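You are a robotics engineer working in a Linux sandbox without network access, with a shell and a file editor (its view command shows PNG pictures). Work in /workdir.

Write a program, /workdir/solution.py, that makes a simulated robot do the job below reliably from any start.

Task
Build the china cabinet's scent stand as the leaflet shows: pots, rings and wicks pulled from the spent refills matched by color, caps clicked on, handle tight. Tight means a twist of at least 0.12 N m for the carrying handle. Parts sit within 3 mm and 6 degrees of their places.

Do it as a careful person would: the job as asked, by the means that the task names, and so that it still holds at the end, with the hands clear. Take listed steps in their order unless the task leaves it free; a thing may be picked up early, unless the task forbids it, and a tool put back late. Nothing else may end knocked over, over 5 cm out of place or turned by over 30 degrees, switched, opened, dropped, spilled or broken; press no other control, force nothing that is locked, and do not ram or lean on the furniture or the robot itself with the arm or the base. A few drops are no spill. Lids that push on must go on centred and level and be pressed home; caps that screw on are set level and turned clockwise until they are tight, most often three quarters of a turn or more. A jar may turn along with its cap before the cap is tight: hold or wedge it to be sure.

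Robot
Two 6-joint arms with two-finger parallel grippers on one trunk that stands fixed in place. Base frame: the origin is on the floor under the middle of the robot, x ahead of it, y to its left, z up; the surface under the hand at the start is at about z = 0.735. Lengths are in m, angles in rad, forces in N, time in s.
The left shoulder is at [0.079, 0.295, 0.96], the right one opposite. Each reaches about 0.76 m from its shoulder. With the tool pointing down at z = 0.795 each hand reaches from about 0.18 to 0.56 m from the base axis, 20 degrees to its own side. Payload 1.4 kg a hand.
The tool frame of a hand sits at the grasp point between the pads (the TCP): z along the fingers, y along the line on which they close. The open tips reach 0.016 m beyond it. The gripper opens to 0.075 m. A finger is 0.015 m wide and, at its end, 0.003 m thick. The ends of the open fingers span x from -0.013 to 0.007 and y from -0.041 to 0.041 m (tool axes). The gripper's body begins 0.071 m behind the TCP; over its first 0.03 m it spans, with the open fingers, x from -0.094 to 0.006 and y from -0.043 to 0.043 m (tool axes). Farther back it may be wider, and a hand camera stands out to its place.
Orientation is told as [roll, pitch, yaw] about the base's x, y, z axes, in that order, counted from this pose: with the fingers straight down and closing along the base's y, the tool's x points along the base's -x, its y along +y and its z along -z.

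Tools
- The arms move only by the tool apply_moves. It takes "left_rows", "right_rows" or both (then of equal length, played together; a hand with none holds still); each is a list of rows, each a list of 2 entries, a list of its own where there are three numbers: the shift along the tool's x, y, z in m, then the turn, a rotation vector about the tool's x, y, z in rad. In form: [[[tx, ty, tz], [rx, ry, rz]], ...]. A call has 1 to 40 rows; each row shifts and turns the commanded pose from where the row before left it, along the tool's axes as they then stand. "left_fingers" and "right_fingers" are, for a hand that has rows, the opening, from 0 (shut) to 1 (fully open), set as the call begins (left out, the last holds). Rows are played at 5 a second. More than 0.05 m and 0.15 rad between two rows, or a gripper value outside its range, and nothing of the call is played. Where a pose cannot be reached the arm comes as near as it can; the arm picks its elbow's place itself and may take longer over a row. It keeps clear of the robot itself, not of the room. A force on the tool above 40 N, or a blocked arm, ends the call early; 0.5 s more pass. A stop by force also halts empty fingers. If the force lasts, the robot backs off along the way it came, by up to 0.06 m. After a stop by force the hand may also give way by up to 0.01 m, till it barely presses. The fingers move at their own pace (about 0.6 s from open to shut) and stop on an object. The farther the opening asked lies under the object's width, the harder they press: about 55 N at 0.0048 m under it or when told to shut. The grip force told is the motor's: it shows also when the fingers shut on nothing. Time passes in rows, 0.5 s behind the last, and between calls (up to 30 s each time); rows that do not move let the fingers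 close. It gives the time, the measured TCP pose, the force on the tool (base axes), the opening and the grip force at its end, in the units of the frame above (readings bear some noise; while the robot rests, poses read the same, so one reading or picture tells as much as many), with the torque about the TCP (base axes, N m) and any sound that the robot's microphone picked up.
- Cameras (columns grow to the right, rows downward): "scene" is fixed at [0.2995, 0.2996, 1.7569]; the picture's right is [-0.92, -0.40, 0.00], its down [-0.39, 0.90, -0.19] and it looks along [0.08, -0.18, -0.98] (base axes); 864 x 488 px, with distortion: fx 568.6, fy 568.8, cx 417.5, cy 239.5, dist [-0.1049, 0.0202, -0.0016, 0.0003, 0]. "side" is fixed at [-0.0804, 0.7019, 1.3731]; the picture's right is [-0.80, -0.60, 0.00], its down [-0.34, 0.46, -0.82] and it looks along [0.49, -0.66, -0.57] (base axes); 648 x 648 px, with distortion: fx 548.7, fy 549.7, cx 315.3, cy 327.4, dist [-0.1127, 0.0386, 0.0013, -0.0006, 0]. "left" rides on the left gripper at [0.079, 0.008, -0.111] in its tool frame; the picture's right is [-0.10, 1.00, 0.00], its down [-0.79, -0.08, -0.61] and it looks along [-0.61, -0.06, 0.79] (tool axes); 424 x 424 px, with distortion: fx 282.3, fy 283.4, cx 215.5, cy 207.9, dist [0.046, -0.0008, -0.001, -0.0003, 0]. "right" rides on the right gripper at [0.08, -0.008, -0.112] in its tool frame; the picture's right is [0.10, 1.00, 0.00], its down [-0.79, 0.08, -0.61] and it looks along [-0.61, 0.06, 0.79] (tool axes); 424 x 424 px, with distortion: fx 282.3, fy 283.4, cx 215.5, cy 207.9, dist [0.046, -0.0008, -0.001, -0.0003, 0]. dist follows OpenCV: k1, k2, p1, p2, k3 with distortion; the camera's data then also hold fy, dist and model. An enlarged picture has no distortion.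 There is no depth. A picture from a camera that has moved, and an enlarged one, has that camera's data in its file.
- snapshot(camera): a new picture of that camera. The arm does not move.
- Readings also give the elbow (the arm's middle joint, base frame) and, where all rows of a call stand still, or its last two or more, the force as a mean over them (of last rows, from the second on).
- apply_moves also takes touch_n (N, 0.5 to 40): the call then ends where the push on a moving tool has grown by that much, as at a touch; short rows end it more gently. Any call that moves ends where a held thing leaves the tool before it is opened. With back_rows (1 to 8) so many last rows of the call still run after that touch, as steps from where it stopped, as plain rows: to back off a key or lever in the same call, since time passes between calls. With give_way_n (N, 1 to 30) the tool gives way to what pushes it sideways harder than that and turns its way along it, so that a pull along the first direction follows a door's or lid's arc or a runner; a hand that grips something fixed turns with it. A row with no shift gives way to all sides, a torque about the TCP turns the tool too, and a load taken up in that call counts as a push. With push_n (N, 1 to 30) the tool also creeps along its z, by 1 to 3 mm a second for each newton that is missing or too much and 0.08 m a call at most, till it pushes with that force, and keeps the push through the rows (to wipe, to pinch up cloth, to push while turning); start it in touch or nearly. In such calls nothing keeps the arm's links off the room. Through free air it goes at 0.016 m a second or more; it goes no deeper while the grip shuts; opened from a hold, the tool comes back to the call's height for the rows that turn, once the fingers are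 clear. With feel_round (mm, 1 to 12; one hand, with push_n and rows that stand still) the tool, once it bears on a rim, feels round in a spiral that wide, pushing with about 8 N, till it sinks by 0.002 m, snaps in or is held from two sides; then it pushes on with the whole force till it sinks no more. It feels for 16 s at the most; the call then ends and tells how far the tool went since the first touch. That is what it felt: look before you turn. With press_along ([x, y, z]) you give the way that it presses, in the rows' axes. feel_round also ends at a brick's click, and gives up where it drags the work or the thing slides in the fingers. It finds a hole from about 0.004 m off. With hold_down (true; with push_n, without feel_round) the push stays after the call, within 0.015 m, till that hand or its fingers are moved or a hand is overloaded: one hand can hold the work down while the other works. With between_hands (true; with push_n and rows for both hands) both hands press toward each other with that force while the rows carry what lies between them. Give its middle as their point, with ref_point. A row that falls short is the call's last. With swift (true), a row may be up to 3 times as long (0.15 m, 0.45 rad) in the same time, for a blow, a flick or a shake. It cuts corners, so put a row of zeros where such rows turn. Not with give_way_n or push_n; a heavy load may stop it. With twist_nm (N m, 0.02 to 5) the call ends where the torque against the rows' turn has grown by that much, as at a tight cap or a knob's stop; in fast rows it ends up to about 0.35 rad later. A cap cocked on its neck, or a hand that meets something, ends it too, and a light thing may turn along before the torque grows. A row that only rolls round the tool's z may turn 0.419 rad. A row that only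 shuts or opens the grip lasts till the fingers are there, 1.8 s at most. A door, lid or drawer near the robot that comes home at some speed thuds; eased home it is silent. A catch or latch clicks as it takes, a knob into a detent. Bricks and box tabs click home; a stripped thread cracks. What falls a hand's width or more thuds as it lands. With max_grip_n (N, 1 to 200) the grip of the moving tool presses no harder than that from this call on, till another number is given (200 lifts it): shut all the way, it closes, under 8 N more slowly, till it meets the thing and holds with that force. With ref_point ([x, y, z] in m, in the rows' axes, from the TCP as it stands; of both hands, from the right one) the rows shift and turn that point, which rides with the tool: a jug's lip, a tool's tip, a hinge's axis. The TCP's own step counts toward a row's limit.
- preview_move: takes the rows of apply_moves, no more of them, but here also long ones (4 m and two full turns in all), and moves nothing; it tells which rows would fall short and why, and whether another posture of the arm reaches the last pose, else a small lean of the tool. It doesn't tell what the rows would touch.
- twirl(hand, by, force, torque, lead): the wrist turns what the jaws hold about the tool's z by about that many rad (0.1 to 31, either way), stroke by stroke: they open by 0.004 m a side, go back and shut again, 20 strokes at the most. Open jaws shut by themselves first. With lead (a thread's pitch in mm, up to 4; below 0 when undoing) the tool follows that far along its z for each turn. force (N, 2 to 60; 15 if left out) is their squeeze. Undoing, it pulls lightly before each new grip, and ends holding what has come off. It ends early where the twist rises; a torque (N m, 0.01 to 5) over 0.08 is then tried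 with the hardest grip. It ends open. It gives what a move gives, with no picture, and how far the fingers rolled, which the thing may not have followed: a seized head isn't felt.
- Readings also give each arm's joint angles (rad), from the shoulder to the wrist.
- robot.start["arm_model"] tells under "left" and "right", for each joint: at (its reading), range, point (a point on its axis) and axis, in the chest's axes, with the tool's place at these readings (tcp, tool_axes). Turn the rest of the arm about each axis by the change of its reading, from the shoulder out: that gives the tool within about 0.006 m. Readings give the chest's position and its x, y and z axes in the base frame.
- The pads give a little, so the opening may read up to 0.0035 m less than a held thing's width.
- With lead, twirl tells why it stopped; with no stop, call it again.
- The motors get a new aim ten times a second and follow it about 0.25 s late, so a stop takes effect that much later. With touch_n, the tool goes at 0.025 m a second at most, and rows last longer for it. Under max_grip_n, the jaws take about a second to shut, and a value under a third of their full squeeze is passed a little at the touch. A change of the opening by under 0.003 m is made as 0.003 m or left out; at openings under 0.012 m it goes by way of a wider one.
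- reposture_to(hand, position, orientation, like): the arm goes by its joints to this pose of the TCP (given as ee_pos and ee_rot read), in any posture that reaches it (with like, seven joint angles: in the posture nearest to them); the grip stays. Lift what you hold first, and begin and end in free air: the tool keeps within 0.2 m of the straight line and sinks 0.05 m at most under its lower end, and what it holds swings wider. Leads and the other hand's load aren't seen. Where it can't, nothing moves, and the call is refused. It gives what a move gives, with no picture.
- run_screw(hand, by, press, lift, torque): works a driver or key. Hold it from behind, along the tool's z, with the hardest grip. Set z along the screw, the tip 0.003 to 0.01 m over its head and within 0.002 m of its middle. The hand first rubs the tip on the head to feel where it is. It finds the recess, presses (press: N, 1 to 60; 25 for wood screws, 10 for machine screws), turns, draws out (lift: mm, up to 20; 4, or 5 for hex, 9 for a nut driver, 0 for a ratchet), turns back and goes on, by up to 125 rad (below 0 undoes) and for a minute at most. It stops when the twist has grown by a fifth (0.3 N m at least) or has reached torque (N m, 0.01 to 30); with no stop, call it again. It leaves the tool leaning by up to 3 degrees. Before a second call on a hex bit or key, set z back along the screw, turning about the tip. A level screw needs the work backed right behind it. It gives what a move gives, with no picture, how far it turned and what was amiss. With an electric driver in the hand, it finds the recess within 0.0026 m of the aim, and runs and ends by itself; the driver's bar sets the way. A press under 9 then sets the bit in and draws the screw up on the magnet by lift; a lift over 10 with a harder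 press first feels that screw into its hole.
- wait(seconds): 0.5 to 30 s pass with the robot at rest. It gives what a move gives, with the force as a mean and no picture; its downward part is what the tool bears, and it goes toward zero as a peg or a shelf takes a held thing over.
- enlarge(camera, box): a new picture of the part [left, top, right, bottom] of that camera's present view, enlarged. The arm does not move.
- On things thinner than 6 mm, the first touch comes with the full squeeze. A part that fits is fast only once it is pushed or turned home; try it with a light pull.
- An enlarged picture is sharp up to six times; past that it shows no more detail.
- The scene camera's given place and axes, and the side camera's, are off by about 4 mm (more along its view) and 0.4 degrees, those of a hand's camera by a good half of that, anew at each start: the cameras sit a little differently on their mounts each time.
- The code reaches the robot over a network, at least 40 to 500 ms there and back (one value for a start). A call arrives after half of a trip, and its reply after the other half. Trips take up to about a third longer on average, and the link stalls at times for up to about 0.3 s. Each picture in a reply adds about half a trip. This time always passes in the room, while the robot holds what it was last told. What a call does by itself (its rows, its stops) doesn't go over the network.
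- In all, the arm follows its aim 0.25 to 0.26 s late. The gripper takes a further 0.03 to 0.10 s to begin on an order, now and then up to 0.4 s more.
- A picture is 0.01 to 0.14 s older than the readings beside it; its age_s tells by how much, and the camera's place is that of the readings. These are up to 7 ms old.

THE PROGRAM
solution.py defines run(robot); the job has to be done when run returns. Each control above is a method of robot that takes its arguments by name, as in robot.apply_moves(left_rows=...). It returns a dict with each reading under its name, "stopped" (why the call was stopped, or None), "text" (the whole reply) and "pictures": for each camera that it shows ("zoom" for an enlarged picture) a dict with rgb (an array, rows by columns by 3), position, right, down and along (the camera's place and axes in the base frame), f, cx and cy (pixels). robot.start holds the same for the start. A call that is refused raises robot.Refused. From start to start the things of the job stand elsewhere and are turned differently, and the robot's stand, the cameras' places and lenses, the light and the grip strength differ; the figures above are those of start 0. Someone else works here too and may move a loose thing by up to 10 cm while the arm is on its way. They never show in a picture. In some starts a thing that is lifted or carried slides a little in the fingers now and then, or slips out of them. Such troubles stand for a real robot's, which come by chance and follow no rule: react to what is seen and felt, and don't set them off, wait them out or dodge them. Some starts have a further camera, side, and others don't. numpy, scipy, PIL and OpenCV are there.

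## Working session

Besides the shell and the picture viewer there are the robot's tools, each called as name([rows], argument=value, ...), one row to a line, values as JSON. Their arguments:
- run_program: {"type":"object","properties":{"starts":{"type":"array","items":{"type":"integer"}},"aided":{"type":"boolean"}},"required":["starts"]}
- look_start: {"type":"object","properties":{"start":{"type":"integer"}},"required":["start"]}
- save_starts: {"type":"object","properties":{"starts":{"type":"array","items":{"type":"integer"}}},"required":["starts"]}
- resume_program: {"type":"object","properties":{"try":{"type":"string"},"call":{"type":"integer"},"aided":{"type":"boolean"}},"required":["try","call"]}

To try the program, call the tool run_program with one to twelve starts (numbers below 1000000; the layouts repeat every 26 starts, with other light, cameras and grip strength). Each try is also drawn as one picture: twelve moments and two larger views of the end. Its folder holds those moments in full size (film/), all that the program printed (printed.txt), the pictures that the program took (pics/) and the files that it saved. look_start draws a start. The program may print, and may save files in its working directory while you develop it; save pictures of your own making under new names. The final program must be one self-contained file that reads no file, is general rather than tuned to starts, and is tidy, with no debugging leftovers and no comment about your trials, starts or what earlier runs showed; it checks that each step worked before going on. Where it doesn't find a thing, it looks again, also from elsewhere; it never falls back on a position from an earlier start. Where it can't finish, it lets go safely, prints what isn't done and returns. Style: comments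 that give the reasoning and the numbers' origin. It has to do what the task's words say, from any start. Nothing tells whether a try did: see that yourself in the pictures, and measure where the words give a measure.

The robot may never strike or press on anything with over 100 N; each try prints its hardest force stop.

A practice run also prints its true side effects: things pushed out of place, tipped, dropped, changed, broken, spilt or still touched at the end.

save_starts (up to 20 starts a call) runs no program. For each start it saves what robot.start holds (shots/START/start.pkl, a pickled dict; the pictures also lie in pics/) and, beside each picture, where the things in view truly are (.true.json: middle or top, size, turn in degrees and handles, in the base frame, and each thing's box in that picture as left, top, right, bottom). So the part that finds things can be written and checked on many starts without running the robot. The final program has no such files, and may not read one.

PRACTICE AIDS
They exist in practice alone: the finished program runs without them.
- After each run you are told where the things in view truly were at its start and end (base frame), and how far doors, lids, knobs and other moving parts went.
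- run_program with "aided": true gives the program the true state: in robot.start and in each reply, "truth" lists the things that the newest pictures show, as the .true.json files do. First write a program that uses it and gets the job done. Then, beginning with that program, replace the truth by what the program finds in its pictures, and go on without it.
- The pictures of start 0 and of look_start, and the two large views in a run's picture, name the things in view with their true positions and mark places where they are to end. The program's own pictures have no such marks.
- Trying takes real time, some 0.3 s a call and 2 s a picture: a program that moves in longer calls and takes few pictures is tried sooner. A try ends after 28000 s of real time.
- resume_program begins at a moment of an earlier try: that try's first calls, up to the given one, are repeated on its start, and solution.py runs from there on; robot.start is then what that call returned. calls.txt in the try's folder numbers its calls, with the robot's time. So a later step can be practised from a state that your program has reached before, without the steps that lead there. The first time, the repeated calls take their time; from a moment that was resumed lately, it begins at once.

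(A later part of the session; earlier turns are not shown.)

```bash
cd /workdir; cat src/e_sight.py; cat src/c_room.py
```

```text
# ---------------------------------------------------------------------- sight

AREA = np.array([[0.17, -0.55], [0.97, 0.65]])  # the part of the table that is searched
YAWS = np.arange(0, 360, 15) * DEG
ON_GROUND = spreads([0.01, 0.01, 1e-5], [1e-5, 1e-5, 0.1])
# The height on a part's axis of what catches the eye (mouth, collar, knob, colour), standing and lying.
EYE_CATCHERS = {POT: (0.06, 0.025), REFILL: (0.061, 0.066), BOTTLE: (0.061, 0.055), HANDLE: (0.12, 0.114),
                CAP: (0.035, 0.021), WICK: (0.08, 0.068)}
LIKELY = 0.58  # parts rate 0.65 to 0.95 from above, other things up to 0.6
Match = namedtuple("Match", "score pose look spot")


def from_above(view, closer=()):
    """A view redrawn at 1 mm a pixel as if its camera looked straight down; the enlarged
    pictures in `closer` add detail. Each has its own exposure, which is evened out."""
    eye, size = view.pose.p, np.round((AREA[1] - AREA[0]) / MM).astype(int)
    grid = lattice(*(AREA[1, i] - np.arange(size[i]) * MM for i in (0, 1)), [MAT_Z]).reshape(*size, 3)
    coarse, seen = view.sample(view.pixel(grid), view.rgb), view.inside(grid, 1)
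    rgb = np.where(seen[..., None], coarse, np.median(view.rgb, (0, 1)).astype(np.uint8))
    for tile in closer:
        within = tile.inside(grid, 1) & seen
        fine = tile.sample(tile.pixel(grid), tile.rgb)[within]
        rgb[within] = np.clip(fine * (coarse[within].mean(0) / fine.mean(0)), 0, 255)
    cy, cx = (AREA[1] - eye[:2]) / MM
    return View(dict(rgb=rgb, position=eye, right=-EYE[1], down=-EYE[0], along=-UP, f=(eye[2] - MAT_Z) / MM, cx=cx, cy=cy))


def grey_of(view, points):
    """The median colour at points of which most are on the bare mat."""
    return np.median(view.sample(view.pixel(points[view.inside(points)])[None])[0], 0)


def lying(solid, point, yaw, at):
    """The pose of a part on its side, with height `at` of its axis over a point on the ground."""
    R = turn(UP * yaw) @ turn([0, np.pi / 2, 0])
    return Pose(point + UP * solid.radius - R[:, 2] * at, R)


def ring_shift(view, stand, pivot, span=40):
    """First guess for a hand not yet calibrated: the turn about the camera that best lays
    the rings of the model on their colours. 40 px are 8 degrees."""
    steps = np.arange(-span, span + 1, 2.0)
    shifts = np.stack(np.meshgrid(steps, steps), -1).reshape(-1, 2)
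    blurred, score = cv2.GaussianBlur(view.smooth, (0, 0), 2.5), 0
    for colour, corner in RING_CORNERS.items():
        hue = np.clip(blurred @ HUES[colour].astype(np.float32), 0, 40)
        for radius, sign in ((0.022, 1), (0.010, -1)):
            uv = view.pixel(stand(np.r_[corner, 0] * RING_OUT + radius * spokes(16) + 0.005 * UP))
            score = score + sign * view.sample(uv[None] + shifts[:, None], hue).sum(1)
    rotation = cross(unit(stand.p - view.pose.p), view.ray(view.pixel(stand.p) + shifts[np.argmax(score)]))
    return np.r_[cross(rotation, pivot - view.pose.p), rotation]


class Eyes:
    def __init__(self, robot, room, arms):
        self.robot, self.room, self.arms = robot, room, arms
        self.latest = None  # the clues of the last close look

    # ---- the whole table

    def overview(self):
        """The scene camera's view from above, made of enlarged tiles of about 1 mm a pixel."""
        wide = View(self.robot.snapshot(camera="scene")["pictures"]["scene"])
        uv = wide.pixel(lattice(*(np.arange(*AREA[:, i], 0.02) for i in (0, 1)), [MAT_Z]))
        limit = np.array([wide.width, wide.height])
        tile = limit * min(1, 1.1 * wide.f[0] * MM / wide.depth(UP * MAT_Z + [0.45, 0, 0]))
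        low, high = np.maximum(uv.min(0), 0), np.minimum(uv.max(0), limit)
        counts = np.ceil((high - low - 0.06 * tile) / (0.94 * tile)).astype(int)
        corners = np.clip(lattice(*(np.linspace(low[i], high[i] - tile[i], counts[i]) for i in (0, 1))), 0, limit - tile)
        boxes = [[int(v) for v in (*c, *(c + tile))] for c in corners if ((uv > c) & (uv < c + tile)).all(1).mean() > 0.03]
        return from_above(wide, [View(self.robot.enlarge(camera="scene", box=box)["pictures"]["zoom"]) for box in boxes])

    def find_fixtures(self, top):
        """The stand by its four rings, the mat round it, and the leaflet behind."""
        room = self.room
        clues = Clues(top, grey_of(top, lattice(np.arange(0.28, 0.58, 0.01), span(0.33, 0.01), [MAT_Z])), 4)

        def find(what, marks, edges, middle, yaws, half):
            shifts = lattice(span(half[0], 0.006), span(half[1], 0.006), [0])
            score, pose = clues.search(marks, [middle.spun(yaw) for yaw in yaws * DEG], shifts)
            fit = Fit(top, edges, pose, ON_GROUND, (6, 4, 3, 2))
            if score < 0.45 or fit.share < 0.35:
                raise Trouble(f"the {what} is not to be seen")
            return fit.pose

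        room.stand = find("stand", stand_marks, stand_edges, Pose([0.45, 0, PLATE_Z]), np.arange(0, 360, 6), (0.2, 0.3))
        room.mat = find("mat", lambda eye: [(1, None, mat_edges(eye))], mat_edges, Pose(flat(room.stand.p) + UP * MAT_Z),
                        span(10, 1), (0.1, 0.2))
        room.leaflet = find("leaflet", leaflet_marks, leaflet_edges, Pose([0.74, 0, TABLE_Z]), span(40, 2), (0.18, 0.35))

    def mat_grey(self, view):
        """The median colour of the mat; most of it is bare."""
        return grey_of(view, self.room.mat(lattice(span(0.14, 0.01), span(0.38, 0.01), [0])))

    def known(self, plate):
        """Clouds of points on all that is no missing part; of the stand, the plate or only the stud."""
        room, end, rise = self.room, 1.05 * LEAFLET_HALF * EYE[1], 1.4 * LEAFLET_RISE  # with its title and its prop
        return [room.stand(lattice(*[[-PLATE_HALF, PLATE_HALF]] * 2, [0]) if plate else STUD.skin),
                room.leaflet([end - 0.005 * EYE[0], -end - 0.005 * EYE[0], rise + end, rise - end]),
                *(t.pose(t.solid.skin) for t in room.things)]

    @staticmethod
    def spots(clues):
        """Pixels that catch the eye, within the arms' reach."""
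        catchy, spots = np.maximum(blur(clues.maps[BUSY], 6), 0.6 * blur(clues.maps[TINTED], 2.5)), []
        while catchy.max() > 0.45:
            v, u = np.unravel_index(catchy.argmax(), catchy.shape)
            cv2.circle(catchy, (int(u), int(v)), 22, 0, -1)
            spots.append((u, v))
        return [uv for uv in spots if norm(np.abs(clues.view.on_plane(uv, MAT_Z)[:2]) - [0.06, 0.3]) < 0.76]

    def match(self, clues, solid, uv, upright):
        """How well a standing or lying part explains a spot, and its pose."""
        at = EYE_CATCHERS[solid][not upright]
        point = clues.view.on_plane(uv, MAT_Z + (at if upright else solid.radius))
        point[2] = min(self.room.ground(point, 4 * MM), PLATE_Z + RING_TOP * (not upright))
        poses = [Pose(point)] if upright else [lying(solid, point, yaw, at) for yaw in YAWS]
        return clues.search(solid.marks, poses, lattice(span(0.012, 0.002), span(0.012, 0.002), [0]))

    def find_parts(self, top, on_stand=False):
        """Looks for what is missing. Look-alikes are sought together, the easiest first, and
        then shared out by shape, by hue, and by where each was last."""
        room = self.room
        note('top', self, top)
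        clues = Clues(top, self.mat_grey(top), 1)
        spots = self.spots(clues)
        for kinds, any_way in (([POT], False), ([REFILL, BOTTLE], False), ([CAP, HANDLE], False), (list(EYE_CATCHERS), True)):
            wanted = [t for t in room.missing if t.solid in kinds]
            # Where something else stood that no hand has touched, that is what stands there.
            others = [t.pose(t.solid.skin) for t in room.missing if t.solid not in kinds and t.pose and not t.away]
            known = [top.outline(cloud) for cloud in self.known(not on_stand) + others]
            looks = {t: t.looks(any_way) for t in wanted}
            matches = []
            for uv in spots:
                for solid, upright in product(kinds, (True, False)):
                    if any((solid, upright) in looks[t] for t in wanted) and not within(known, uv):
                        # A lying cap passes for a standing one, too; that saves trying every turn at every spot.
                        if upright or solid is not CAP or matches[-1].score > 0.5:
                            matches.append(Match(*self.match(clues, solid, uv, upright), (solid, upright), uv))
            matches.sort(key=lambda match: -match.score)
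            rows = []  # for each object, its best match as each wanted thing
            for score, pose, (solid, _), uv in matches:
                if score > LIKELY and not within(known, uv) and not within(known, top.pixel(pose(UP * EYE_CATCHERS[solid][1]))):
                    note('found', solid, score, pose)
                    known.append(top.outline(pose(solid.skin)))
                    own = [m for m in matches if m.spot == uv or within(known[-1:], m.spot)]
                    rows.append([next((m for m in own if m.look in looks[t]), Match(0, pose, None, uv)) for t in wanted])
            if rows:
                merits = [[m.score + self.tint(clues, t.solid, m.pose, t.colour) - (0.3 * norm(m.pose.p - t.pose.p) if t.pose else 0)
                           for t, m in zip(wanted, row)] for row in rows]
                for i, k in zip(*linear_sum_assignment(merits, maximize=True)):
                    if rows[i][k].score > LIKELY - 0.15:
                        wanted[k].found_at(rows[i][k].pose)
                        room.missing.remove(wanted[k])
                        room.loose.append(wanted[k])

    @staticmethod
    def tint(clues, solid, pose, colour):
        """How strongly a part's coloured zone shows a hue: about 1 in plain view."""
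        points = pose(solid.coloured(pose.inv()(clues.view.pose.p)))
        if not len(points):
            return 0
        chroma = clues.view.sample(clues.view.pixel(points)[None], clues.chroma)[0].mean(0)
        return min(norm(chroma) / 0.3, 1) * (unit(chroma) @ HUES[colour])

    # ---- close looks

    def unhidden(self, arm, but=None):
        """A test for Fit: which points neither a hand nor any other part hides."""
        parts = [(t.solid, t.pose, t in self.room.built) for t in self.room.things if t is not but]
        parts += [(a.thing.solid, a.pose @ a.held, False) for a in self.arms if a.thing and a.thing is not but]

        def shown(view, points):
            hidden = np.zeros(len(points), bool)
            for hand in self.arms:
                if hand is arm or but and hand.thing is but:
                    hidden |= hand.hides(view, points)
            for solid, pose, landmark in parts:
                margin, gap = (-0.25 * MM, 1.5 * MM) if landmark else (MM, 0)
                hidden |= solid.hides(pose.inv()(view.pose.p), pose.inv()(points), margin, gap)
            return ~hidden

        return shown

    def stand_model(self, eye):
        """The edges of the stand and of the pots that sit in it."""
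        pots = [self.room.stand.inv() @ t.pose for t in self.room.built if t.solid is POT]
        return np.vstack([stand_edges(eye)] + [posed_edges(POT.edges(pot.inv()(eye)), pot) for pot in pots])

    def check_stand(self, top):
        """Follows the stand if it has been shifted or turned."""
        room = self.room

        def fit_from(pose):
            was = room.stand
            room.move_stand(pose)
            fit = Fit(top, self.stand_model, pose, ON_GROUND, (6, 4, 3, 2), shown=self.unhidden(None))
            room.move_stand(was)
            return fit

        fit = fit_from(room.stand)
        if fit.share < 0.5:
            _, pose = Clues(top, self.mat_grey(top), 4).search(stand_marks, [room.stand.spun(yaw) for yaw in span(np.pi, 4 * DEG)],
                                                               lattice(span(0.12, 0.005), span(0.12, 0.005), [0]))
            fit = max(fit, fit_from(pose), key=lambda fit: fit.share)
        note('check', self, fit)
        if fit.share > 0.4 and norm(fit.pose.since(room.stand) * [1, 1, 1, 0, 0, PLATE_HALF]) > 1.5 * MM:
            room.move_stand(fit.pose)

    def sight_stand(self, arm):
        """Finds the hand from the stand."""
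        view = arm.look()
        before = snap(self, arm)
        unhidden = self.unhidden(arm)
        # The pots have half a millimetre of play, which is several pixels from close by.
        located = arm.locate(view, self.stand_model, self.room.stand, lambda v, p: unhidden(v, p) & (v.depth(p) > 0.085))
        note('stand', self, arm, view, located, before)
        if located is None:
            raise Trouble("the stand is not where it was")

    def close_look(self, arm, thing, pose, pivot, turns, shifts, spread):
        """Finds a part near a pose: first among turns about the pivot and shifts, then by its edges.
        Gives the share of its edges that were found, and its pose."""
        solid, shown = thing.solid, self.unhidden(arm, thing)
        reach = np.abs(shifts).max() + 4 * MM
        view = arm.look((pose(solid.skin[::5])[:, None] + reach * BEVELS).reshape(-1, 3))
        clues = self.latest = Clues(view, arm.grey, 3)
        twists, spins = np.c_[0 * turns, turns], [0]
        if solid is CAP:  # its slots are the best that a mirror has to show, but their spin is not known
            spins, about = np.arange(6) * SLOT_PITCH / 6, np.r_[cross(pose.z, pivot - pose.p), pose.z]
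            spread = spread + np.outer(about, about) * (5 * DEG) ** 2
        # Of matches that are about as good, the one nearest to what was expected.
        inverse_spread = np.linalg.inv(spread)
        distance = ((twists @ inverse_spread) * twists).sum(1)[:, None] + ((shifts @ inverse_spread[:3, :3]) * shifts).sum(1)
        guesses = []
        for spin, (twist, handicap) in product(spins, zip(twists, 0.015 * np.minimum(distance, 6))):
            scores = clues.rate(solid.close_marks, pose.spun(spin).moved(twist, pivot), shifts, shown)
            k = (scores - handicap).argmax()
            guesses.append((scores[k] - handicap[k], spin, np.r_[shifts[k], twist[3:]]))
        guesses = sorted(guesses, key=lambda guess: -guess[0])[:3 * len(spins)]
        # A mirror's outline is faint, and what it reflects is often taken for it: the handle's size tells no distance.
        fits = [Fit(view, solid.close_edges, pose.spun(spin), spread, (8, 6, 4, 3, 2), pivot, shown, start, solid is not HANDLE)
                for _, spin, start in guesses]
        fit = max(fits, key=lambda fit: fit.share - 0.01 * fit.twist @ inverse_spread @ fit.twist)
        note('close', self, arm, view, thing, pose, pivot, turns, shifts, spread, guesses[0][0], fits, fit)
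        # A cap is so full of reflections that half of any model's edges find a partner on it.
        found = fit.share + min(guesses[0][0], fit.share + 0.3) > (1.34 if solid is CAP else 1.0)
        return (fit.share, fit.pose) if found else (0, None)

    def inspect(self, arm, thing, tilt=1 * DEG):
        """Looks at a part before the hand goes in. Its pose is then right as the hand has it."""
        eye = (arm.pose @ arm.camera).p
        ahead = unit(thing.middle - eye)
        across = unit(cross(ahead, UP))
        shifts = lattice(span(0.015, 0.0015), span(0.012, 0.0015), span(0.01, 0.01)) @ [across, cross(across, ahead), ahead]
        pose, handed = thing.pose, arm.other.thing is thing
        if thing.upright or handed:
            guesses = [(pose, lattice(*[span(tilt, 6 * DEG)] * 2, [0]), spreads(np.array([6, 6, 4 if handed else 2]) * MM, tilt))]
        else:  # it may lie level, or be propped on the mat's edge or on its neck; a cap may be the other way round
            level = span(24 * DEG, 8 * DEG)[:, None] * UP, spreads(np.array([6, 6, 2]) * MM, np.array([3, 3, 12]) * DEG)
            propped = lattice(np.array([-18, -9, 9, 18]) * DEG, span(24 * DEG, 12 * DEG)) @ [unit(cross(UP, pose.z)), UP]
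            guesses = [(pose, *level), (pose, propped, spreads(np.array([8, 8, 4]) * MM, 12 * DEG))]
            guesses += [(pose.moved(np.r_[ZERO, np.pi * UP], thing.middle), *level)] * (thing.solid is CAP)
        best, found = 0, None
        for pose, turns, spread in guesses:
            if best < 0.68:
                share, pose = self.close_look(arm, thing, pose, thing.middle, turns, shifts, spread)
                if share > best + 0.03:
                    best, found = share, pose
        if found is None:
            raise Trouble(f"the {thing} is not where it was")
        thing.found_at(found)

    def check_colour(self, thing):
        """From above, a part's colour may have been hidden. The last close look settles it."""
        if thing.solid in (POT, REFILL):
            colour = max(HUES, key=lambda name: self.tint(self.latest, thing.solid, thing.pose, name))
            twin = next((t for t in self.room.loose if t.solid is thing.solid and t.colour == colour), thing)
            thing.colour, twin.colour = twin.colour, thing.colour

    def in_hand(self, arm):
        """Finds how the held part sits. The pads leave it free to slide, and to turn about their line."""
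        tool = arm.pose
        shifts = lattice(span(0.0075, 0.0015), [0], span(0.0075, 0.0015)) @ tool.R.T
        turns = span(12 * DEG, 2 * DEG)[:, None] * tool.R[:, 1]
        spread = spreads(np.array([2, 0.5, 2]) * MM, np.array([1.5, 3, 1.5]) * DEG, tool.R)
        _, pose = self.close_look(arm, arm.thing, tool @ arm.held, tool.p, turns, shifts, spread)
        if pose is not None:
            arm.held = tool.inv() @ pose
        return pose is not None
# ------------------------------------------------------------------ clearances
# The room is a cloud of surface points; a hand is a few convex pieces.

BEVELS = unit([d for d in np.ndindex(3, 3, 3) if d != (1, 1, 1)] - np.ones(3))


class Convex:
    def __init__(self, corners):
        self.corners = np.array(corners, float) * MM
        facets = np.unique(ConvexHull(self.corners).equations[:, :3].round(3), axis=0)
        self.normals = np.vstack([unit(facets), BEVELS])
        self.extent = (self.corners @ self.normals.T).max(0)
        # Points on its skin, about 1 cm apart, for when it is the obstacle.
        grid = np.stack(np.meshgrid(*[np.linspace(a, b, int((b - a) / 0.01) + 2) for a, b in
                                      zip(self.corners.min(0), self.corners.max(0))]), -1).reshape(-1, 3)
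        self.skin = np.vstack([self.corners, grid[np.abs(self.distance(grid) + 0.002) < 0.005]])

    def distance(self, points):
        """Never more than the true distance; negative inside."""
        return (points @ self.normals.T - self.extent).max(-1)

    def hides(self, eye, points, margin):
        """Which lines from the eye to the points pass through it."""
        slope, room = (points - eye) @ self.normals.T + 1e-12, self.extent + margin - self.normals @ eye
        cut = room / slope
        return np.where(slope < 0, cut, 0).max(1) < np.minimum(np.where(slope > 0, cut, 1).min(1), 1)


def block(xs, ys, zs):
    return [(x, y, z) for x in xs for y in ys for z in zs]


def drum(x, radius, zs):
    return [(x + radius * e[0], radius * e[1], z) for e in spokes(8) for z in zs]


# Tool frame, mm. A finger's y counts outward from its pad.
FINGER = [Convex(block((-6, 6.5), (0, 3.5), [16]) + block((-26, 6.5), (0, 8), [-12])),
          Convex(block((-26, 6.5), (0, 8), [-12]) + block((-50, 6.5), (0, 20), [-42])),
          Convex(block((-50, 6.5), (0, 20), [-42]) + block((-88, 6.5), (0, 27), (-58, -71)))]
HOUSING = [Convex(block((-94, 6.5), (-46, 46), (-68, -88))),
           Convex(drum(-44, 33, (-88, -198)) + block([-90], (-20, 20), (-88, -112))),
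           Convex(block((-15, 80), (-12, 12), (-119, -132))),
           Convex(block((73, 101), (-20, 20), (-105, -136)))]


FINGER_CORNERS = np.unique(np.vstack([c.corners for c in FINGER]), axis=0)
HOUSING_CORNERS = np.vstack([c.corners for c in HOUSING])
LINK_RADIUS = 0.042
DECK = Convex(block((-150, 165), (-435, 435), (700, 828)))  # the robot's own, triangulated in two cameras


def whole_hand(finger, housing, opening):
    finger = finger + [0, opening / 2, 0]
    return np.vstack([finger, finger * [1, -1, 1], housing])


def finger_gaps(points, opening):
    """Distances from points in the tool frame to the fingers."""
    folded = np.c_[points[:, 0], np.abs(points[:, 1]) - opening / 2, points[:, 2]]
    return np.concatenate([c.distance(folded) for c in FINGER])


def link_points(base, q):
    """Points along the upper arm, the forearm, the wrist and the wrist's motor."""
    _, points, axes = forward(base, q)
    knots = np.vstack([points[1:5], points[4] - 0.065 * axes[4]])
    return np.vstack([np.linspace(a, b, n) for a, b, n in zip(knots, knots[1:], (8, 8, 3, 3))])


class Thing:
    """A part; its frame has its origin at the foot and z along its axis."""

    def __init__(self, solid, pose, colour=None):
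        self.solid, self.pose, self.colour = solid, pose, colour
        self.home, self.away = None, False  # where a refill has to stand again, and whether it was taken from there
        self.perched = False  # on the stand, but not home

    def __str__(self):
        return f"{self.colour or ''} {self.solid.name}".strip()

    @property
    def middle(self):
        return self.pose(UP * self.solid.height / 2)

    @property
    def upright(self):
        return self.pose.z[2] > 0.9

    def looks(self, any_way):
        """What to look for, as (solid, upright). Caps roll about; the rest stands unless it has fallen."""
        may_lie = any_way or self.solid is CAP or self.away or self.pose and not self.upright
        return [(self.solid, True)] * (self.solid is not WICK) + [(self.solid, False)] * bool(may_lie)

    def found_at(self, pose):
        """A spin about its own axis can't be seen; as long as the thing stands, it is taken to last."""
        if self.pose and self.upright and pose.z[2] > 0.9:
            pose = Pose(pose.p, swing(self.pose.z, pose.z) @ self.pose.R)
        self.pose = pose
        if self.upright and not self.away:
            self.home = Pose(pose.p, swing(pose.z, UP) @ pose.R)


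class Room:
    def __init__(self):
        self.stand = self.mat = self.leaflet = None
        self.loose, self.built = [], []  # things on the table, and on the stand
        self.turns, self.tight = 0.0, False  # of the handle
        self.shunned = []  # poses of the tool that have led to a setback
        # Things whose place is not known; at first, all that the leaflet lists.
        self.missing = [Thing(solid, None, colour) for solid in (POT, REFILL) for colour in HUES]
        self.missing += [Thing(solid, None) for solid in (CAP, CAP, CAP, CAP, HANDLE)]

    @property
    def things(self):
        return self.loose + self.built

    def placed(self, solid, colour=None):
        return next((t for t in self.built if t.solid is solid and t.colour == colour), None)

    def move_stand(self, pose):
        for thing in self.built:
            thing.pose = pose @ self.stand.inv() @ thing.pose
        self.stand = pose

    def ring(self, colour):
        return self.stand @ Pose(np.r_[RING_CORNERS[colour], 0] * RING_OUT)

    def ground(self, points, margin=0.0):
        """Height of the table, the mat or the rings under the points."""
        def over(pose, half):
            return (np.abs(pose.inv()(points)[..., :2]) < half + margin).all(-1)

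        return np.where(over(self.stand, PLATE_HALF), PLATE_Z + RING_TOP,
                        np.where(over(self.mat, MAT_HALF), MAT_Z, TABLE_Z))


class Space:
    """What one arm has to keep clear of."""

    FAR = 0.03  # gaps are not told apart beyond this

    def __init__(self, room, arm, without=(), other=True):
        self.room, self.arm = room, arm
        cloud = [t.pose(t.solid.skin) for t in room.things if t not in without]
        cloud += [room.stand(STUD.skin)] + ([room.leaflet(LEAFLET_SKIN)] if room.leaflet else [])
        self.cloud = np.vstack(cloud + ([arm.other.skin()] if other else []))

    def gap(self, q, tool, opening, load=None, grazing=1):
        """The least distance from the arm, and from a load (solid, pose in the tool), to anything.
        The fingers' height over the ground counts `grazing` times."""
        local = tool.inv()(self.cloud)
        near = local[(np.abs(local - [0, 0, -0.09]) < [0.135, opening / 2 + 0.075, 0.135]).all(1)]
        corners = tool(whole_hand(FINGER_CORNERS, HOUSING_CORNERS, opening))
        links = link_points(self.arm.base, q)
        own, links = np.vstack([links[:8], self.arm.base - np.outer((0.04, 0.08, 0.12), UP)]), links[5:]
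        high = self.cloud[self.cloud[:, 2] > links[:, 2].min() - LINK_RADIUS - self.FAR]
        gaps = [finger_gaps(near, opening)] + [c.distance(near) for c in HOUSING]
        heights = corners[:, 2] - self.room.ground(corners, 0.005)
        heights[:2 * len(FINGER_CORNERS)] *= grazing
        gaps += [heights, DECK.distance(corners), cdist(corners, own) - LINK_RADIUS,
                 cdist(links, high) - LINK_RADIUS, links[:, 2] - PLATE_Z - LINK_RADIUS]
        if load:
            solid, held = load
            skin = (tool @ held)(solid.skin[::3])
            gaps += [solid.distance(held.inv()(local)), skin[:, 2] - self.room.ground(skin, 0.005), DECK.distance(skin)]
        return min(g.min(initial=self.FAR) for g in gaps)

    def route(self, start, goal, opening, load):
        """A clear way between two postures, as joint angles close together: the straight one,
        else one that swings up or in at either end. None if there is none."""
        def gap(q):
            return self.gap(q, self.arm.true_at(q), opening, load)

        ends = [min(gap(q) - MM, 0.02) for q in (start, goal)]
        chance = np.random.default_rng(0)
        for trial in range(150):
            size = min(0.12 * trial, 0.45)
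            detour = size * (np.array([0, -0.9, 0.3, 0.2, 0, 0])
                             + chance.normal(size=(2, 6)) * min(trial / 12, 1) * [0.5, 0.5, 0.8, 0.8, 0.4, 0.4])
            knots = np.clip([start, start + detour[0], goal + detour[1], goal], Q_LOW, Q_HIGH)
            knots[0] = start
            for _ in range(2):  # cut the corners, as the arm will
                inner = np.stack([0.8 * knots[:-1] + 0.2 * knots[1:], 0.2 * knots[:-1] + 0.8 * knots[1:]], 1)
                knots = np.vstack([start, inner.reshape(-1, 6), goal])
            travelled = np.r_[0, np.cumsum(np.abs(np.diff(knots, axis=0)) @ JOINT_SWEEP + 1e-9)]
            at = np.linspace(0, travelled[-1], int(travelled[-1] / 0.02) + 2)
            way = np.stack([np.interp(at, travelled, column) for column in knots.T], 1)
            # The gap asked for grows from what the ends have to 2 cm.
            wanted = np.minimum(np.minimum(ends[0] + 0.12 * at, ends[1] + 0.12 * at[::-1]), 0.02 if trial < 80 else 0.01)
            if all(gap(way[i]) >= wanted[i] for i in chance.permutation(len(way))):
                return way
        return None
```

```bash
cd /workdir; cat src/d_arm.py; cat src/b_models.py
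```

```text
# ------------------------------------------------------------------- the arms

FULL_OPENING = 0.075
# What the readings miss, as 16 numbers: six joint offsets, the sag of four joints (rad per
# N m of their load), a shift of the whole arm, and a turn of the camera on its mount.
ERROR_MEAN = np.r_[np.zeros(6), 0.0005, 0.003, 0.002, 0.0005, np.zeros(6)]
ERROR_SPREAD = np.r_[np.array([1, 1, 1.2, 2.5, 2.5, 3]) * DEG, 0.0007, 0.0012, 0.002, 0.0015,
                     [8 * MM] * 3, [0.25 * DEG] * 3]
UNEXPLAINED = spreads(0.7 * MM, 0.15 * DEG)  # what that model leaves over
LINK_WEIGHTS = np.array([15, 10, 5, 4, 7.0])  # N; rough ones do, the sag figures take up their scale
STIFFNESS = np.array([80, 80, 80, 10, 10, 10.0])


class Trouble(Exception):
    """A step did not go as planned."""


class Arm:
    """One arm: its readings, where it truly is, and its moves. Poses are true ones unless
    they are called `read` or `aim` (the commanded pose)."""

    def __init__(self, robot, name):
        self.robot, self.name, self.other = robot, name, None
        self.side = 1 if name == "left" else -1
        self.base = np.array(robot.start["arm_model"][name]["point"][0]) * [1, 1, 0] + robot.start["chest position"]
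        # Out to its own side: clear of the other arm and of the scene camera's view.
        self.rest = np.array([1.0 * self.side, -0.25, 2.1, 1.2, 0, 0])
        self.errors, self.covariance = ERROR_MEAN.copy(), np.diag(ERROR_SPREAD ** 2)
        self.local = np.zeros(6)  # what the last picture showed beyond those errors
        self.thing = self.held = self.errand = None  # what it holds, that thing's pose in the tool, and what for
        self.setbacks = 0  # since it took that thing
        self.heard = ""  # sounds during its own moves
        self.grey = None  # the mat as its camera shows it
        self.take(robot.start)
        self.aim = self.read
        self.wide = View(robot.start["pictures"][name])
        self.mount = self.read.inv() @ self.wide.pose

    def take(self, reply):
        name, sign = self.name, -self.side
        self.read = Pose(reply[name + "_ee_pos"],
                         Rotation.from_euler("xyz", reply[name + "_ee_rot"]).as_matrix() @ FINGERS_DOWN)
        j = reply[name + "_joint angles"]
        self.q = np.array([sign * j[0], j[1], j[3], j[4], sign * (j[5] - np.pi / 2), sign * j[6]])
        self.force = np.array(reply[name + "_wrist_force"])
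        self.torque = np.array(reply[name + "_ft_torque"])
        self.width, self.reply = reply[name + "_width"], reply

    def call(self, control, **arguments):
        try:
            reply = getattr(self.robot, control)(**arguments)
        except self.robot.Refused as refusal:
            raise Trouble(f"{control} was refused: {refusal}")
        self.take(reply)
        self.other.take(reply)
        self.heard += " ".join(line for line in reply["text"].splitlines() if line.startswith("heard"))
        return reply

    # ---- where the hand truly is

    def loads(self, q):
        """The torque of the arm's weight on each joint."""
        tool, points, axes = forward(self.base, q)
        centres = np.vstack([(points[1:4] + points[2:5]) / 2, points[4], points[4] + 0.07 * tool.z])
        beyond = np.triu(np.ones((4, 5))) * LINK_WEIGHTS
        moments = beyond @ centres - beyond.sum(1)[:, None] * points[1:5]
        return (cross(moments, -UP) * axes[1:5]).sum(1)

    def joint_errors(self, q):
        return self.errors[:6] + np.r_[0, self.errors[6:10] * self.loads(q), 0]

    def true_at(self, q):
        return forward(self.base + self.errors[10:13], q + self.joint_errors(q))[0]

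    @property
    def modelled(self):
        return self.read.moved(self.true_at(self.q).since(forward(self.base, self.q)[0]), self.read.p)

    @property
    def pose(self):
        pose = self.modelled
        return pose.moved(self.local, pose.p)

    @property
    def camera(self):
        """The camera in the tool frame."""
        return Pose(R=turn(self.errors[13:])) @ self.mount

    @property
    def load(self):
        return self.thing and (self.thing.solid, self.held)

    @property
    def parked(self):
        return np.abs(self.q - self.rest)[:3].max() < 0.15

    @property
    def lost(self):
        return self.thing is not None and self.width < 0.002

    def joints_for(self, target, reserve=0.0):
        """Joint readings at which the hand truly is at the target, or None."""
        q = inverse(self.base + self.errors[10:13], target)
        if q[2] < FOREARM_BEND + 1.01 * LEAST_BEND or (q < Q_LOW - 0.2).any() or (q > Q_HIGH + 0.2).any():
            return None
        q = q - self.joint_errors(q)
        return q if (q >= Q_LOW + reserve).all() and (q <= Q_HIGH - reserve).all() else None

    def skin(self):
        """Points on the arm and its load."""
        tool = self.pose
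        hand = whole_hand(*(np.vstack([c.skin for c in part]) for part in (FINGER, HOUSING)), self.width)
        links = (link_points(self.base, self.q)[:, None] + LINK_RADIUS * BEVELS).reshape(-1, 3)
        return np.vstack([tool(hand), links] + ([(tool @ self.held)(self.thing.solid.skin)] if self.thing else []))

    def look(self, points=None, least=72):
        """A picture of the hand's camera, enlarged round the points if there are any."""
        pose = self.pose @ self.camera
        if points is None:
            return View(self.robot.snapshot(camera=self.name)["pictures"][self.name], pose)
        box = self.wide.placed(pose).box_round(points, least)
        return View(self.robot.enlarge(camera=self.name, box=box)["pictures"]["zoom"], pose)

    def hides(self, view, points, margin=MM):
        """Which points this hand hides in a view."""
        to_tool = self.pose.inv()
        eye, points = to_tool(view.pose.p), to_tool(points)
        hidden = [c.hides(eye, points, margin) for c in HOUSING[:2]]
        for side in (-1, 1):
            mirror, pad = np.array([1, side, 1]), np.array([0, self.width / 2, 0])
            hidden += [c.hides(eye * mirror - pad, points * mirror - pad, margin) for c in FINGER]
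        return np.any(hidden, 0)

    def find_fingers(self, views):
        """Corrects the camera's place on the hand. In the mean of several pictures the room
        blurs away and the open fingers stay sharp."""
        mean = self.wide.placed(self.mount)
        mean.smooth = np.mean([v.smooth for v in views], 0)
        fit = Fit(mean, finger_edges, Pose(), spreads(6 * MM, 0.23 * DEG), (12, 8, 5, 3, 2))
        if fit.share > 0.6:
            self.mount = self.mount + -fit.twist[:3]
        return fit.share > 0.6

    def locate(self, view, model, pose, shown=None, start=None):
        """Finds the hand from a picture of a model whose pose is known, learns from that,
        and returns the view with its camera put right (None if the model wasn't seen)."""
        tool, joints = self.modelled, jacobian(self.base, self.q)
        J = np.hstack([joints, joints[:, 1:5] * self.loads(self.q), np.eye(6)[:, :3], np.vstack([0 * EYE, tool.R])])
        view = view.placed(tool @ self.camera)
        prior = J @ self.covariance @ J.T + UNEXPLAINED
        attempt = partial(Fit, view, model, pose, prior, pivot=tool.p, shown=shown, start=start and start(view, tool.p))
        fit = attempt((6, 4, 3, 2))
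        if fit.share < 0.55 or start:
            fit = max(fit, attempt((12, 8, 5, 3, 2, 2)), key=lambda fit: fit.share)
        if fit.hits < 30 or fit.share < 0.35:
            return None
        # The model seeming to move one way is the hand having moved the other way.
        true = pose @ fit.pose.inv() @ tool
        gain = self.covariance @ J.T @ np.linalg.inv(prior)
        self.errors = self.errors + gain @ true.since(tool)
        self.covariance = self.covariance - gain @ (prior - fit.covariance) @ gain.T
        camera = true @ tool.inv() @ view.pose
        self.local = (camera @ self.camera.inv()).since(self.modelled)
        return view.placed(camera)

    # ---- moves

    def play(self, aims, opening=None, **options):
        """Plays commanded poses as rows, as far as the joints go."""
        aims = [forward(self.base, np.clip(inverse(self.base, aim), Q_LOW - 0.05, Q_HIGH + 0.05))[0] for aim in aims]
        if opening is not None:
            options[self.name + "_fingers"] = float(np.clip(opening / FULL_OPENING, 0, 1))
        for first in range(0, len(aims), 40):
            poses = [self.aim] + aims[first:first + 40]
            steps = [a.inv() @ b for a, b in zip(poses, poses[1:])]
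            rows = [[step.p.tolist(), turn_of(step.R).tolist()] for step in steps]
            reply = self.call("apply_moves", **{self.name + "_rows": rows}, **options)
            self.aim = poses[-1]
            if reply["stopped"] or "out of reach" in reply["text"]:
                note('stop', self, reply["text"], rows, poses)
                self.aim = self.read
                raise Trouble(f"the {self.name} arm stopped: {reply['stopped'] or 'out of reach'}")
            for arm in (self, self.other):
                if arm.lost:
                    raise Trouble(f"the {arm.thing} has slipped from the {arm.name} hand")

    def line(self, aim, step=0.02):
        """Commanded poses from the present one straight to `aim`, eased at both ends."""
        twist = aim.since(self.aim)
        n = int(np.ceil(max(norm(twist[:3]) / step, norm(twist[3:]) / min(8 * step, 0.09), 1e-6)))
        shares = (1 - np.cos(np.pi * np.arange(1, n + 1) / n)) / 2
        return [self.aim.moved(twist * s, self.aim.p) for s in shares]

    def follow(self, way, pace=1.0):
        """Runs along joint angles at up to 0.2 m/s and 0.65 rad/s."""
        poses = [forward(self.base, q)[0] for q in way]
        steps = np.array([b.since(a) for a, b in zip(poses, poses[1:])])
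        rows = np.r_[0, np.cumsum(np.maximum(norm(steps[:, :3]) / 0.04, norm(steps[:, 3:]) / 0.13) / pace + 1e-9)]
        n = int(rows[-1]) + 4
        speeds = np.minimum(np.minimum(np.arange(n) + 1, n - np.arange(n)), 4.0)
        at = np.cumsum(speeds) / speeds.sum() * rows[-1]
        way = np.stack([np.interp(at, rows, column) for column in np.transpose(way)], 1)
        # The command stands a little off the readings; that offset fades along the way.
        offset = self.aim.since(poses[0])
        aims = [forward(self.base, q)[0] for q in way]
        self.play([aim.moved(offset * (1 - (i + 1) / n), aim.p) for i, aim in enumerate(aims)])
        self.local = np.zeros(6)

    def go(self, target, step=0.02, **options):
        self.play(self.line(self.aim.moved(target.since(self.pose), self.aim.p), step), **options)

    def shift(self, vector, step=0.02, **options):
        self.play(self.line(self.aim + vector, step), **options)

    def settle(self, target, within=0.6 * MM, point=ZERO, tries=6):
        """In free air: nudges the command until a point of the tool is at its target.
        Friction leaves about 1 mm after each move, so this may take a few."""
        for _ in range(tries):
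            now = self.pose
            miss, twist = target(point) - now(point), target.since(now)[3:]
            if norm(miss * [1, 1, 0.4]) < within and norm(twist) < 0.8 * DEG:
                break
            self.play(self.line(self.aim.moved(np.r_[0.75 * miss, 0.7 * twist], self.aim(point)), 0.004))

    def grip(self, opening, **options):
        self.play([self.aim], opening, **options)

    def straining(self, rest, force, point):
        """The command under which the soft joints, kept at `rest`, push a point of the tool
        with just this force. Merely aiming deeper would also push sideways and twist."""
        torques = jacobian(self.base, self.q).T @ np.r_[force, cross(self.read.R @ point, force)]
        strained = forward(self.base, self.q + torques / STIFFNESS)[0]
        return rest.moved(strained.since(forward(self.base, self.q)[0]), rest.p)


# --------------------------------------------------------------------- models
# Sizes were measured from enlarged pictures of the parts. Heights are in the base frame.

TABLE_Z, MAT_Z, PLATE_Z = 0.735, 0.743, 0.759
PLATE_HALF, RING_OUT, RING_TOP = 0.0745, 0.043, 0.0072
MAT_HALF = np.array([0.16, 0.40])
# The leaflet: origin mid-way along its lower edge, leaning back along x.
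LEAFLET_HALF, LEAFLET_RISE = 0.2125, np.array([0.140, 0, 0.268])
LEAFLET_SKIN = np.array([share * LEAFLET_RISE + [0, y, 0] for share in np.linspace(0, 1, 31) ** 1.3
                         for y in np.linspace(-LEAFLET_HALF, LEAFLET_HALF, 43)])
RING_CORNERS = {"red": (-1, 1), "yellow": (1, 1), "green": (-1, -1), "purple": (1, -1)}


def stand_edges(eye, corners=RING_CORNERS):
    """Rings (outer wall, chamfer, inner wall) and the plate's far edges; origin on the plate."""
    out, e = [], spokes(40)
    for colour, corner in corners.items():
        for radius, z, sign, low, high in ((0.0245, RING_TOP, -1, -99, -0.05), (0.0245, 0, -1, 0.05, 99),
                                           (0.0198, 0, 1, -99, -0.05), (0.0214, RING_TOP, 1, 1.0, 99),
                                           (0.0198, 0.0053, 1, 0.05, 0.7)):
            points = np.r_[corner, 0] * RING_OUT + radius * e + z * UP
            facing = ((eye - points) * e).sum(1) / max(eye[2] - z, 0.005)
            out.append(edge_rows(points, cross(UP, e), e, sign * HUES[colour])[(facing > low) & (facing < high)])
    for e in spokes(4):
        if eye @ e < PLATE_HALF:
            along = cross(UP, e)
            out.append(edge_rows(PLATE_HALF * e + np.linspace(-0.068, 0.068, 30)[:, None] * along, along, e, -BRIGHTER))
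    return np.vstack(out)


def stand_marks(eye):
    return [(1, TINT[colour], np.r_[corner, 0] * RING_OUT + 0.0225 * spokes(8) + RING_TOP * UP)
            for colour, corner in RING_CORNERS.items()]


def border(*corners, spacing=0.012):
    """Straight edges from corner to corner."""
    corners = np.array(corners, float)
    return np.vstack([edge_rows(np.linspace(a, b, int(norm(b - a) / spacing) + 2)[1:-1], unit(b - a), cross(b - a, UP), ANY)
                      for a, b in zip(corners, corners[1:])])


def mat_edges(eye):
    return border(*(np.r_[MAT_HALF * corner, 0] for corner in ((1, 1), (-1, 1), (-1, -1), (1, -1), (1, 1))), spacing=0.025)


def leaflet_edges(eye):
    """Its lower half; the top is often out of the picture."""
    end = LEAFLET_HALF * EYE[1]
    return border(end + LEAFLET_RISE / 2, end, -end, LEAFLET_RISE / 2 - end)


def leaflet_marks(eye):
    """A white sheet with drawings on it, and none in front of its lower edge."""
    face = np.array([share * LEAFLET_RISE + [0, y, 0] for share in (0.12, 0.22, 0.32) for y in span(0.18, 0.03)])
    front = lattice([-0.012, -0.03], span(0.2, 0.03), [0])
    return [(6, None, leaflet_edges(eye)), (1, WHITE, face), (3, BUSY, face), (-1, WHITE, front), (-2, BUSY, front)]


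def finger_edges(eye):
    """Outline of the fully open fingers as the hand's camera sees it (tool frame, mm)."""
    inner = np.array([(-8.9, 37.6, 12), (-14.6, 37.3, 4), (-20.4, 37.3, -4), (-26.2, 37.45, -12)]) * MM
    outer = np.array([(6, 40.55, 12), (6, 41.6, 6), (6, 42.65, 0), (6, 47.3, -18), (6, 49.85, -24),
                      (6, 52.35, -30), (6, 54.9, -36), (6, 57.4, -42)]) * MM
    tip = np.array([(5.5, y, 15.4) for y in (38.3, 38.5, 38.7)]) * MM
    out = []
    for side in (-1, 1):
        for points, across in ((inner, -side * EYE[1]), (outer, side * EYE[1]), (tip, UP)):
            points = points * [1, side, 1]
            out.append(edge_rows(points, unit(np.gradient(points, axis=0)), across, BRIGHTER))
    return np.vstack(out)


SLOT_PITCH = 30 * DEG
RIBS, HOOPS = "ribs", "hoops"  # zones with edges along the axis, and round it


class Solid:
    """A turned part, in mm: its profile as (radius, height) from its foot up; its visible circles
    as (radius, height, direction of the surface's normal in degrees above level); and what it
    looks like, as zones of (weight, map, from height, to height). `slots` are edges in its wall."""

    def __init__(self, name, profile, circles=(), zones=(), slots=np.zeros((0, 12))):
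        self.name, self.slots = name, slots
        self.r, self.z = np.array(profile, float).T * MM
        self.circles = [(r * MM, z * MM, a * DEG) for r, z, a in circles]
        self.zones, self.height, self.radius = zones, self.z[-1], self.r.max()
        # Points on its skin, about 5 mm apart, and their normals.
        knots = np.c_[np.r_[0, self.r, 0], np.r_[0, self.z, self.height]]
        length = np.r_[0, np.cumsum(norm(np.diff(knots, axis=0)))]
        skin, normals = [], []
        for at in (np.arange(int(length[-1] / 0.0045)) + 0.5) * length[-1] / int(length[-1] / 0.0045):
            i = np.searchsorted(length, at) - 1
            dr, dz = unit(knots[i + 1] - knots[i])
            r, z = knots[i] + (at - length[i]) * np.array([dr, dz])
            e = spokes(int(r * 1200) + 3)
            skin.append(r * e + z * UP)
            normals.append(dz * e - dr * UP)
        self.skin, self.normals = np.vstack(skin), np.vstack(normals)

    def distance(self, points):
        z = points[:, 2]
        return np.hypot(np.maximum(norm(points[:, :2]) - np.interp(z, self.z, self.r), 0), z - np.clip(z, 0, self.height))

    def holds(self, points, margin=0.0):
        z = points[..., 2]
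        return ((norm(points[..., :2]) < np.interp(z, self.z, self.r) + margin)
                & (z > self.z[0] - margin) & (z < self.height + margin))

    def hides(self, eye, points, margin=0.0, gap=0.0):
        """Which points the part hides from the eye (all in its own frame)."""
        ray = eye - points
        length, middle = norm(ray), UP * (self.z[0] + self.height) / 2
        nearest = ((middle - points) * ray).sum(1) / length
        size = np.hypot(self.radius, self.height - middle[2]) + margin
        ahead = np.clip(nearest[:, None] + size * np.linspace(-1, 1, 48), gap, length[:, None])
        return self.holds(points[:, None] + unit(ray)[:, None] * ahead[..., None], margin).any(1)

    def outline(self, eye, spacing=2 * MM):
        """The two grazing lines of each conical stretch."""
        out, far, toward = [], max(norm(eye[:2]), 1e-6), np.arctan2(eye[1], eye[0])
        for r0, z0, r1, z1 in zip(self.r, self.z, self.r[1:], self.z[1:]):
            length = np.hypot(r1 - r0, z1 - z0)
            slope = (r1 - r0) / max(z1 - z0, 1e-6)
            cosine = (r0 + slope * (eye[2] - z0)) / far
            if abs(cosine) < 1 and length > 0.6 * spacing:
                n = int(round(length / spacing))
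                share = (np.arange(n)[:, None] + 0.5) / n
                for e in (heading(toward + np.arccos(cosine)), heading(toward - np.arccos(cosine))):
                    a, b = r0 * e + z0 * UP, r1 * e + z1 * UP
                    out.append(edge_rows(a + share * (b - a), unit(b - a), e - slope * UP, ANY))
        return out

    def edges(self, eye):
        out = self.outline(eye)
        for r, z, tilt in self.circles:
            e = spokes(max(12, int(r * 2500)))
            points = r * e + z * UP
            facing = (unit(eye - points) * (e * np.cos(tilt) + UP * np.sin(tilt))).sum(1) > 0.1
            out.append(edge_rows(points, cross(UP, e), e, ANY)[facing])
        edges = np.vstack(out + [np.zeros((0, 12))])
        return edges[~self.hides(eye, edges[:, :3], -0.25 * MM, 1.5 * MM)]

    def close_edges(self, eye):
        """From close by there are also the slots, and the outline where it runs round the axis."""
        e, out = spokes(48), []
        slopes = unit(np.c_[np.diff(self.z), -np.diff(self.r)])
        for r, z, below, above in zip(self.r[1:], self.z[1:], slopes, slopes[1:]):
            sight = eye - r * e - z * UP
            sight = np.c_[(sight * e).sum(1), sight[:, 2]]
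            if below[1] < above[1] < 0.9:
                out.append(edge_rows(r * e + z * UP, cross(UP, e), e, ANY)[(sight @ below) * (sight @ above) < 0])
        edges = np.vstack(out + [np.zeros((0, 12))])
        facing = (unit(eye - self.slots[:, :3]) * cross(self.slots[:, 3:6], self.slots[:, 6:9])).sum(1) > 0.12
        return np.vstack([self.edges(eye), edges[~self.hides(eye, edges[:, :3], -0.25 * MM, 1.5 * MM)], self.slots[facing]])

    def coloured(self, eye):
        """What shows of the zone that has the part's hue, be it only a sliver."""
        heights = [zone[2:] for zone in self.zones if zone[1] == TINTED] + [(0, 0)]
        skin = self.skin[(self.skin[:, 2] > heights[0][0] * MM) & (self.skin[:, 2] < heights[0][1] * MM)]
        return skin[~self.hides(eye, skin, -0.25 * MM, 1.5 * MM)]

    def marks(self, eye):
        facing = (unit(eye - self.skin) * self.normals).sum(1) > 0.3
        facing[facing] = ~self.hides(eye, self.skin[facing], -0.25 * MM, 1.5 * MM)
        around = unit(cross(UP, self.skin))
        groups = [(3, None, self.edges(eye))]
        for weight, layer, low, high, *beside in self.zones:
            zone = (self.skin[:, 2] >= low * MM) & (self.skin[:, 2] <= high * MM)
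            if beside:
                halo = (self.skin + beside[0] * MM * self.normals)[zone][::3]
                groups.append((weight, layer, halo[~self.hides(eye, 2 * halo - eye, 0.7 * beside[0] * MM)]))
                continue
            zone &= facing
            points, rising = self.skin[zone], cross(self.normals[zone], around[zone])
            if layer in (RIBS, HOOPS):
                lines = (rising, around[zone]) if layer == RIBS else (around[zone], rising)
                layer, points = None, edge_rows(points, *lines, ANY)
            groups.append((weight, layer, points))
        return groups

    def close_marks(self, eye):
        """From close by, against any background, only edges and hue can be trusted."""
        return [(3, None, self.close_edges(eye))] + [group for group in self.marks(eye) if group[1] == TINTED]


def cap_slots():
    """Three staggered rows of 12, each half as wide as their pitch; (radius, height) of both ends in mm."""
    out = []
    for row, (low, high) in enumerate((((15.75, 10.65), (15.75, 17.55)), ((15.75, 19.6), (15.55, 26.5)), ((15.3, 28.55), (13.45, 34.5)))):
        for first in (np.arange(12) + row / 2) * SLOT_PITCH:
            corners = np.array([r * heading(first + share * SLOT_PITCH) + z * UP
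                                for (r, z), share in ((low, 0), (low, 0.5), (high, 0.5), (high, 0))]) * MM
            normal = unit(cross(corners[1] - corners[0], corners[3] - corners[0]))
            for a, b in zip(corners, np.roll(corners, -1, 0)):
                out.append(edge_rows(a + np.outer((0.3, 0.7), b - a), unit(b - a), cross(normal, unit(b - a)), ANY))
    return np.vstack(out)


POT = Solid("pot", [(19, 0), (19, 8), (20.2, 12), (21.3, 17), (21.6, 27), (21.4, 36), (20.5, 42.2), (17.1, 51.3),
             (12.45, 51.31), (12.45, 60.3)],
            [(19, 0, 0), (19, 8.1, 0), (20.5, 42.2, 0), (17.1, 51.3, 60), (12.45, 51.3, 40), (12.45, 60.3, 90),
             (7.5, 60.3, 90)], [(1, TINTED, 9, 41), (2, WHITE, 43, 61), (-1, BUSY, 43, 52)])
FLASK = [(18.5, 0), (20.7, 3), (20.7, 30), (19.3, 36), (16, 41), (12, 45), (9.6, 49), (9.6, 61)]
FLASK_ZONES = [(1, GLASS, 0, 45), (-1, WHITE, 0, 45), (1, WHITE, 60.9, 61.1)]
BOTTLE = Solid("empty refill", FLASK, [(9.6, 61, 90), (3.7, 61, 90)], FLASK_ZONES)
REFILL = Solid("refill", FLASK + [(3.5, 61.01), (3.5, 85)], [(9.6, 61, 90), (3.5, 85, 90)], FLASK_ZONES + [(2, TINTED, 63, 86)])
WICK = Solid("wick", [(3.5, 0), (3.5, 80)], [(3.5, 80, 90), (3.5, 0, 0)], [(2, TINTED, 57, 81), (1, WHITE, 0, 53)])
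STUD = Solid("stud", [(11.5, 0), (11.5, 2), (2.5, 2.01), (2.5, 15)])
CAP = Solid("cap", [(16.4, 0), (16.4, 2), (15.7, 4), (15.6, 24), (15.2, 28.5), (13.4, 34.5), (10.1, 38.5), (6, 41.2), (1, 42)],
            [(16.4, 0, 0), (13.85, 0, -90)],
            [(3, BUSY, 0, 42), (1.5, WHITE, 0, 42), (2, RIBS, 11, 35), (-1, HOOPS, 3, 9), (1, HOOPS, 36, 41), (-2, BUSY, 0, 42, 8), (2, DARK, 0, 42, 5)],
            cap_slots())
HANDLE = Solid("handle", [(11, 0), (11, 2.5), (8.5, 8), (7, 13), (5.5, 25), (4.2, 45), (5, 60), (5.9, 86), (4, 92.5), (6.5, 98),
                (13, 104), (14.3, 108), (14.3, 120), (12, 125), (6.5, 129), (1, 130)], [(11, 0, 0)],
               [(3, BUSY, 112, 130), (4, WHITE, 112, 130), (1, RIBS, 118, 128), (-2, BUSY, 0, 130, 8), (-2, DARK, 100, 130, 5)])
```

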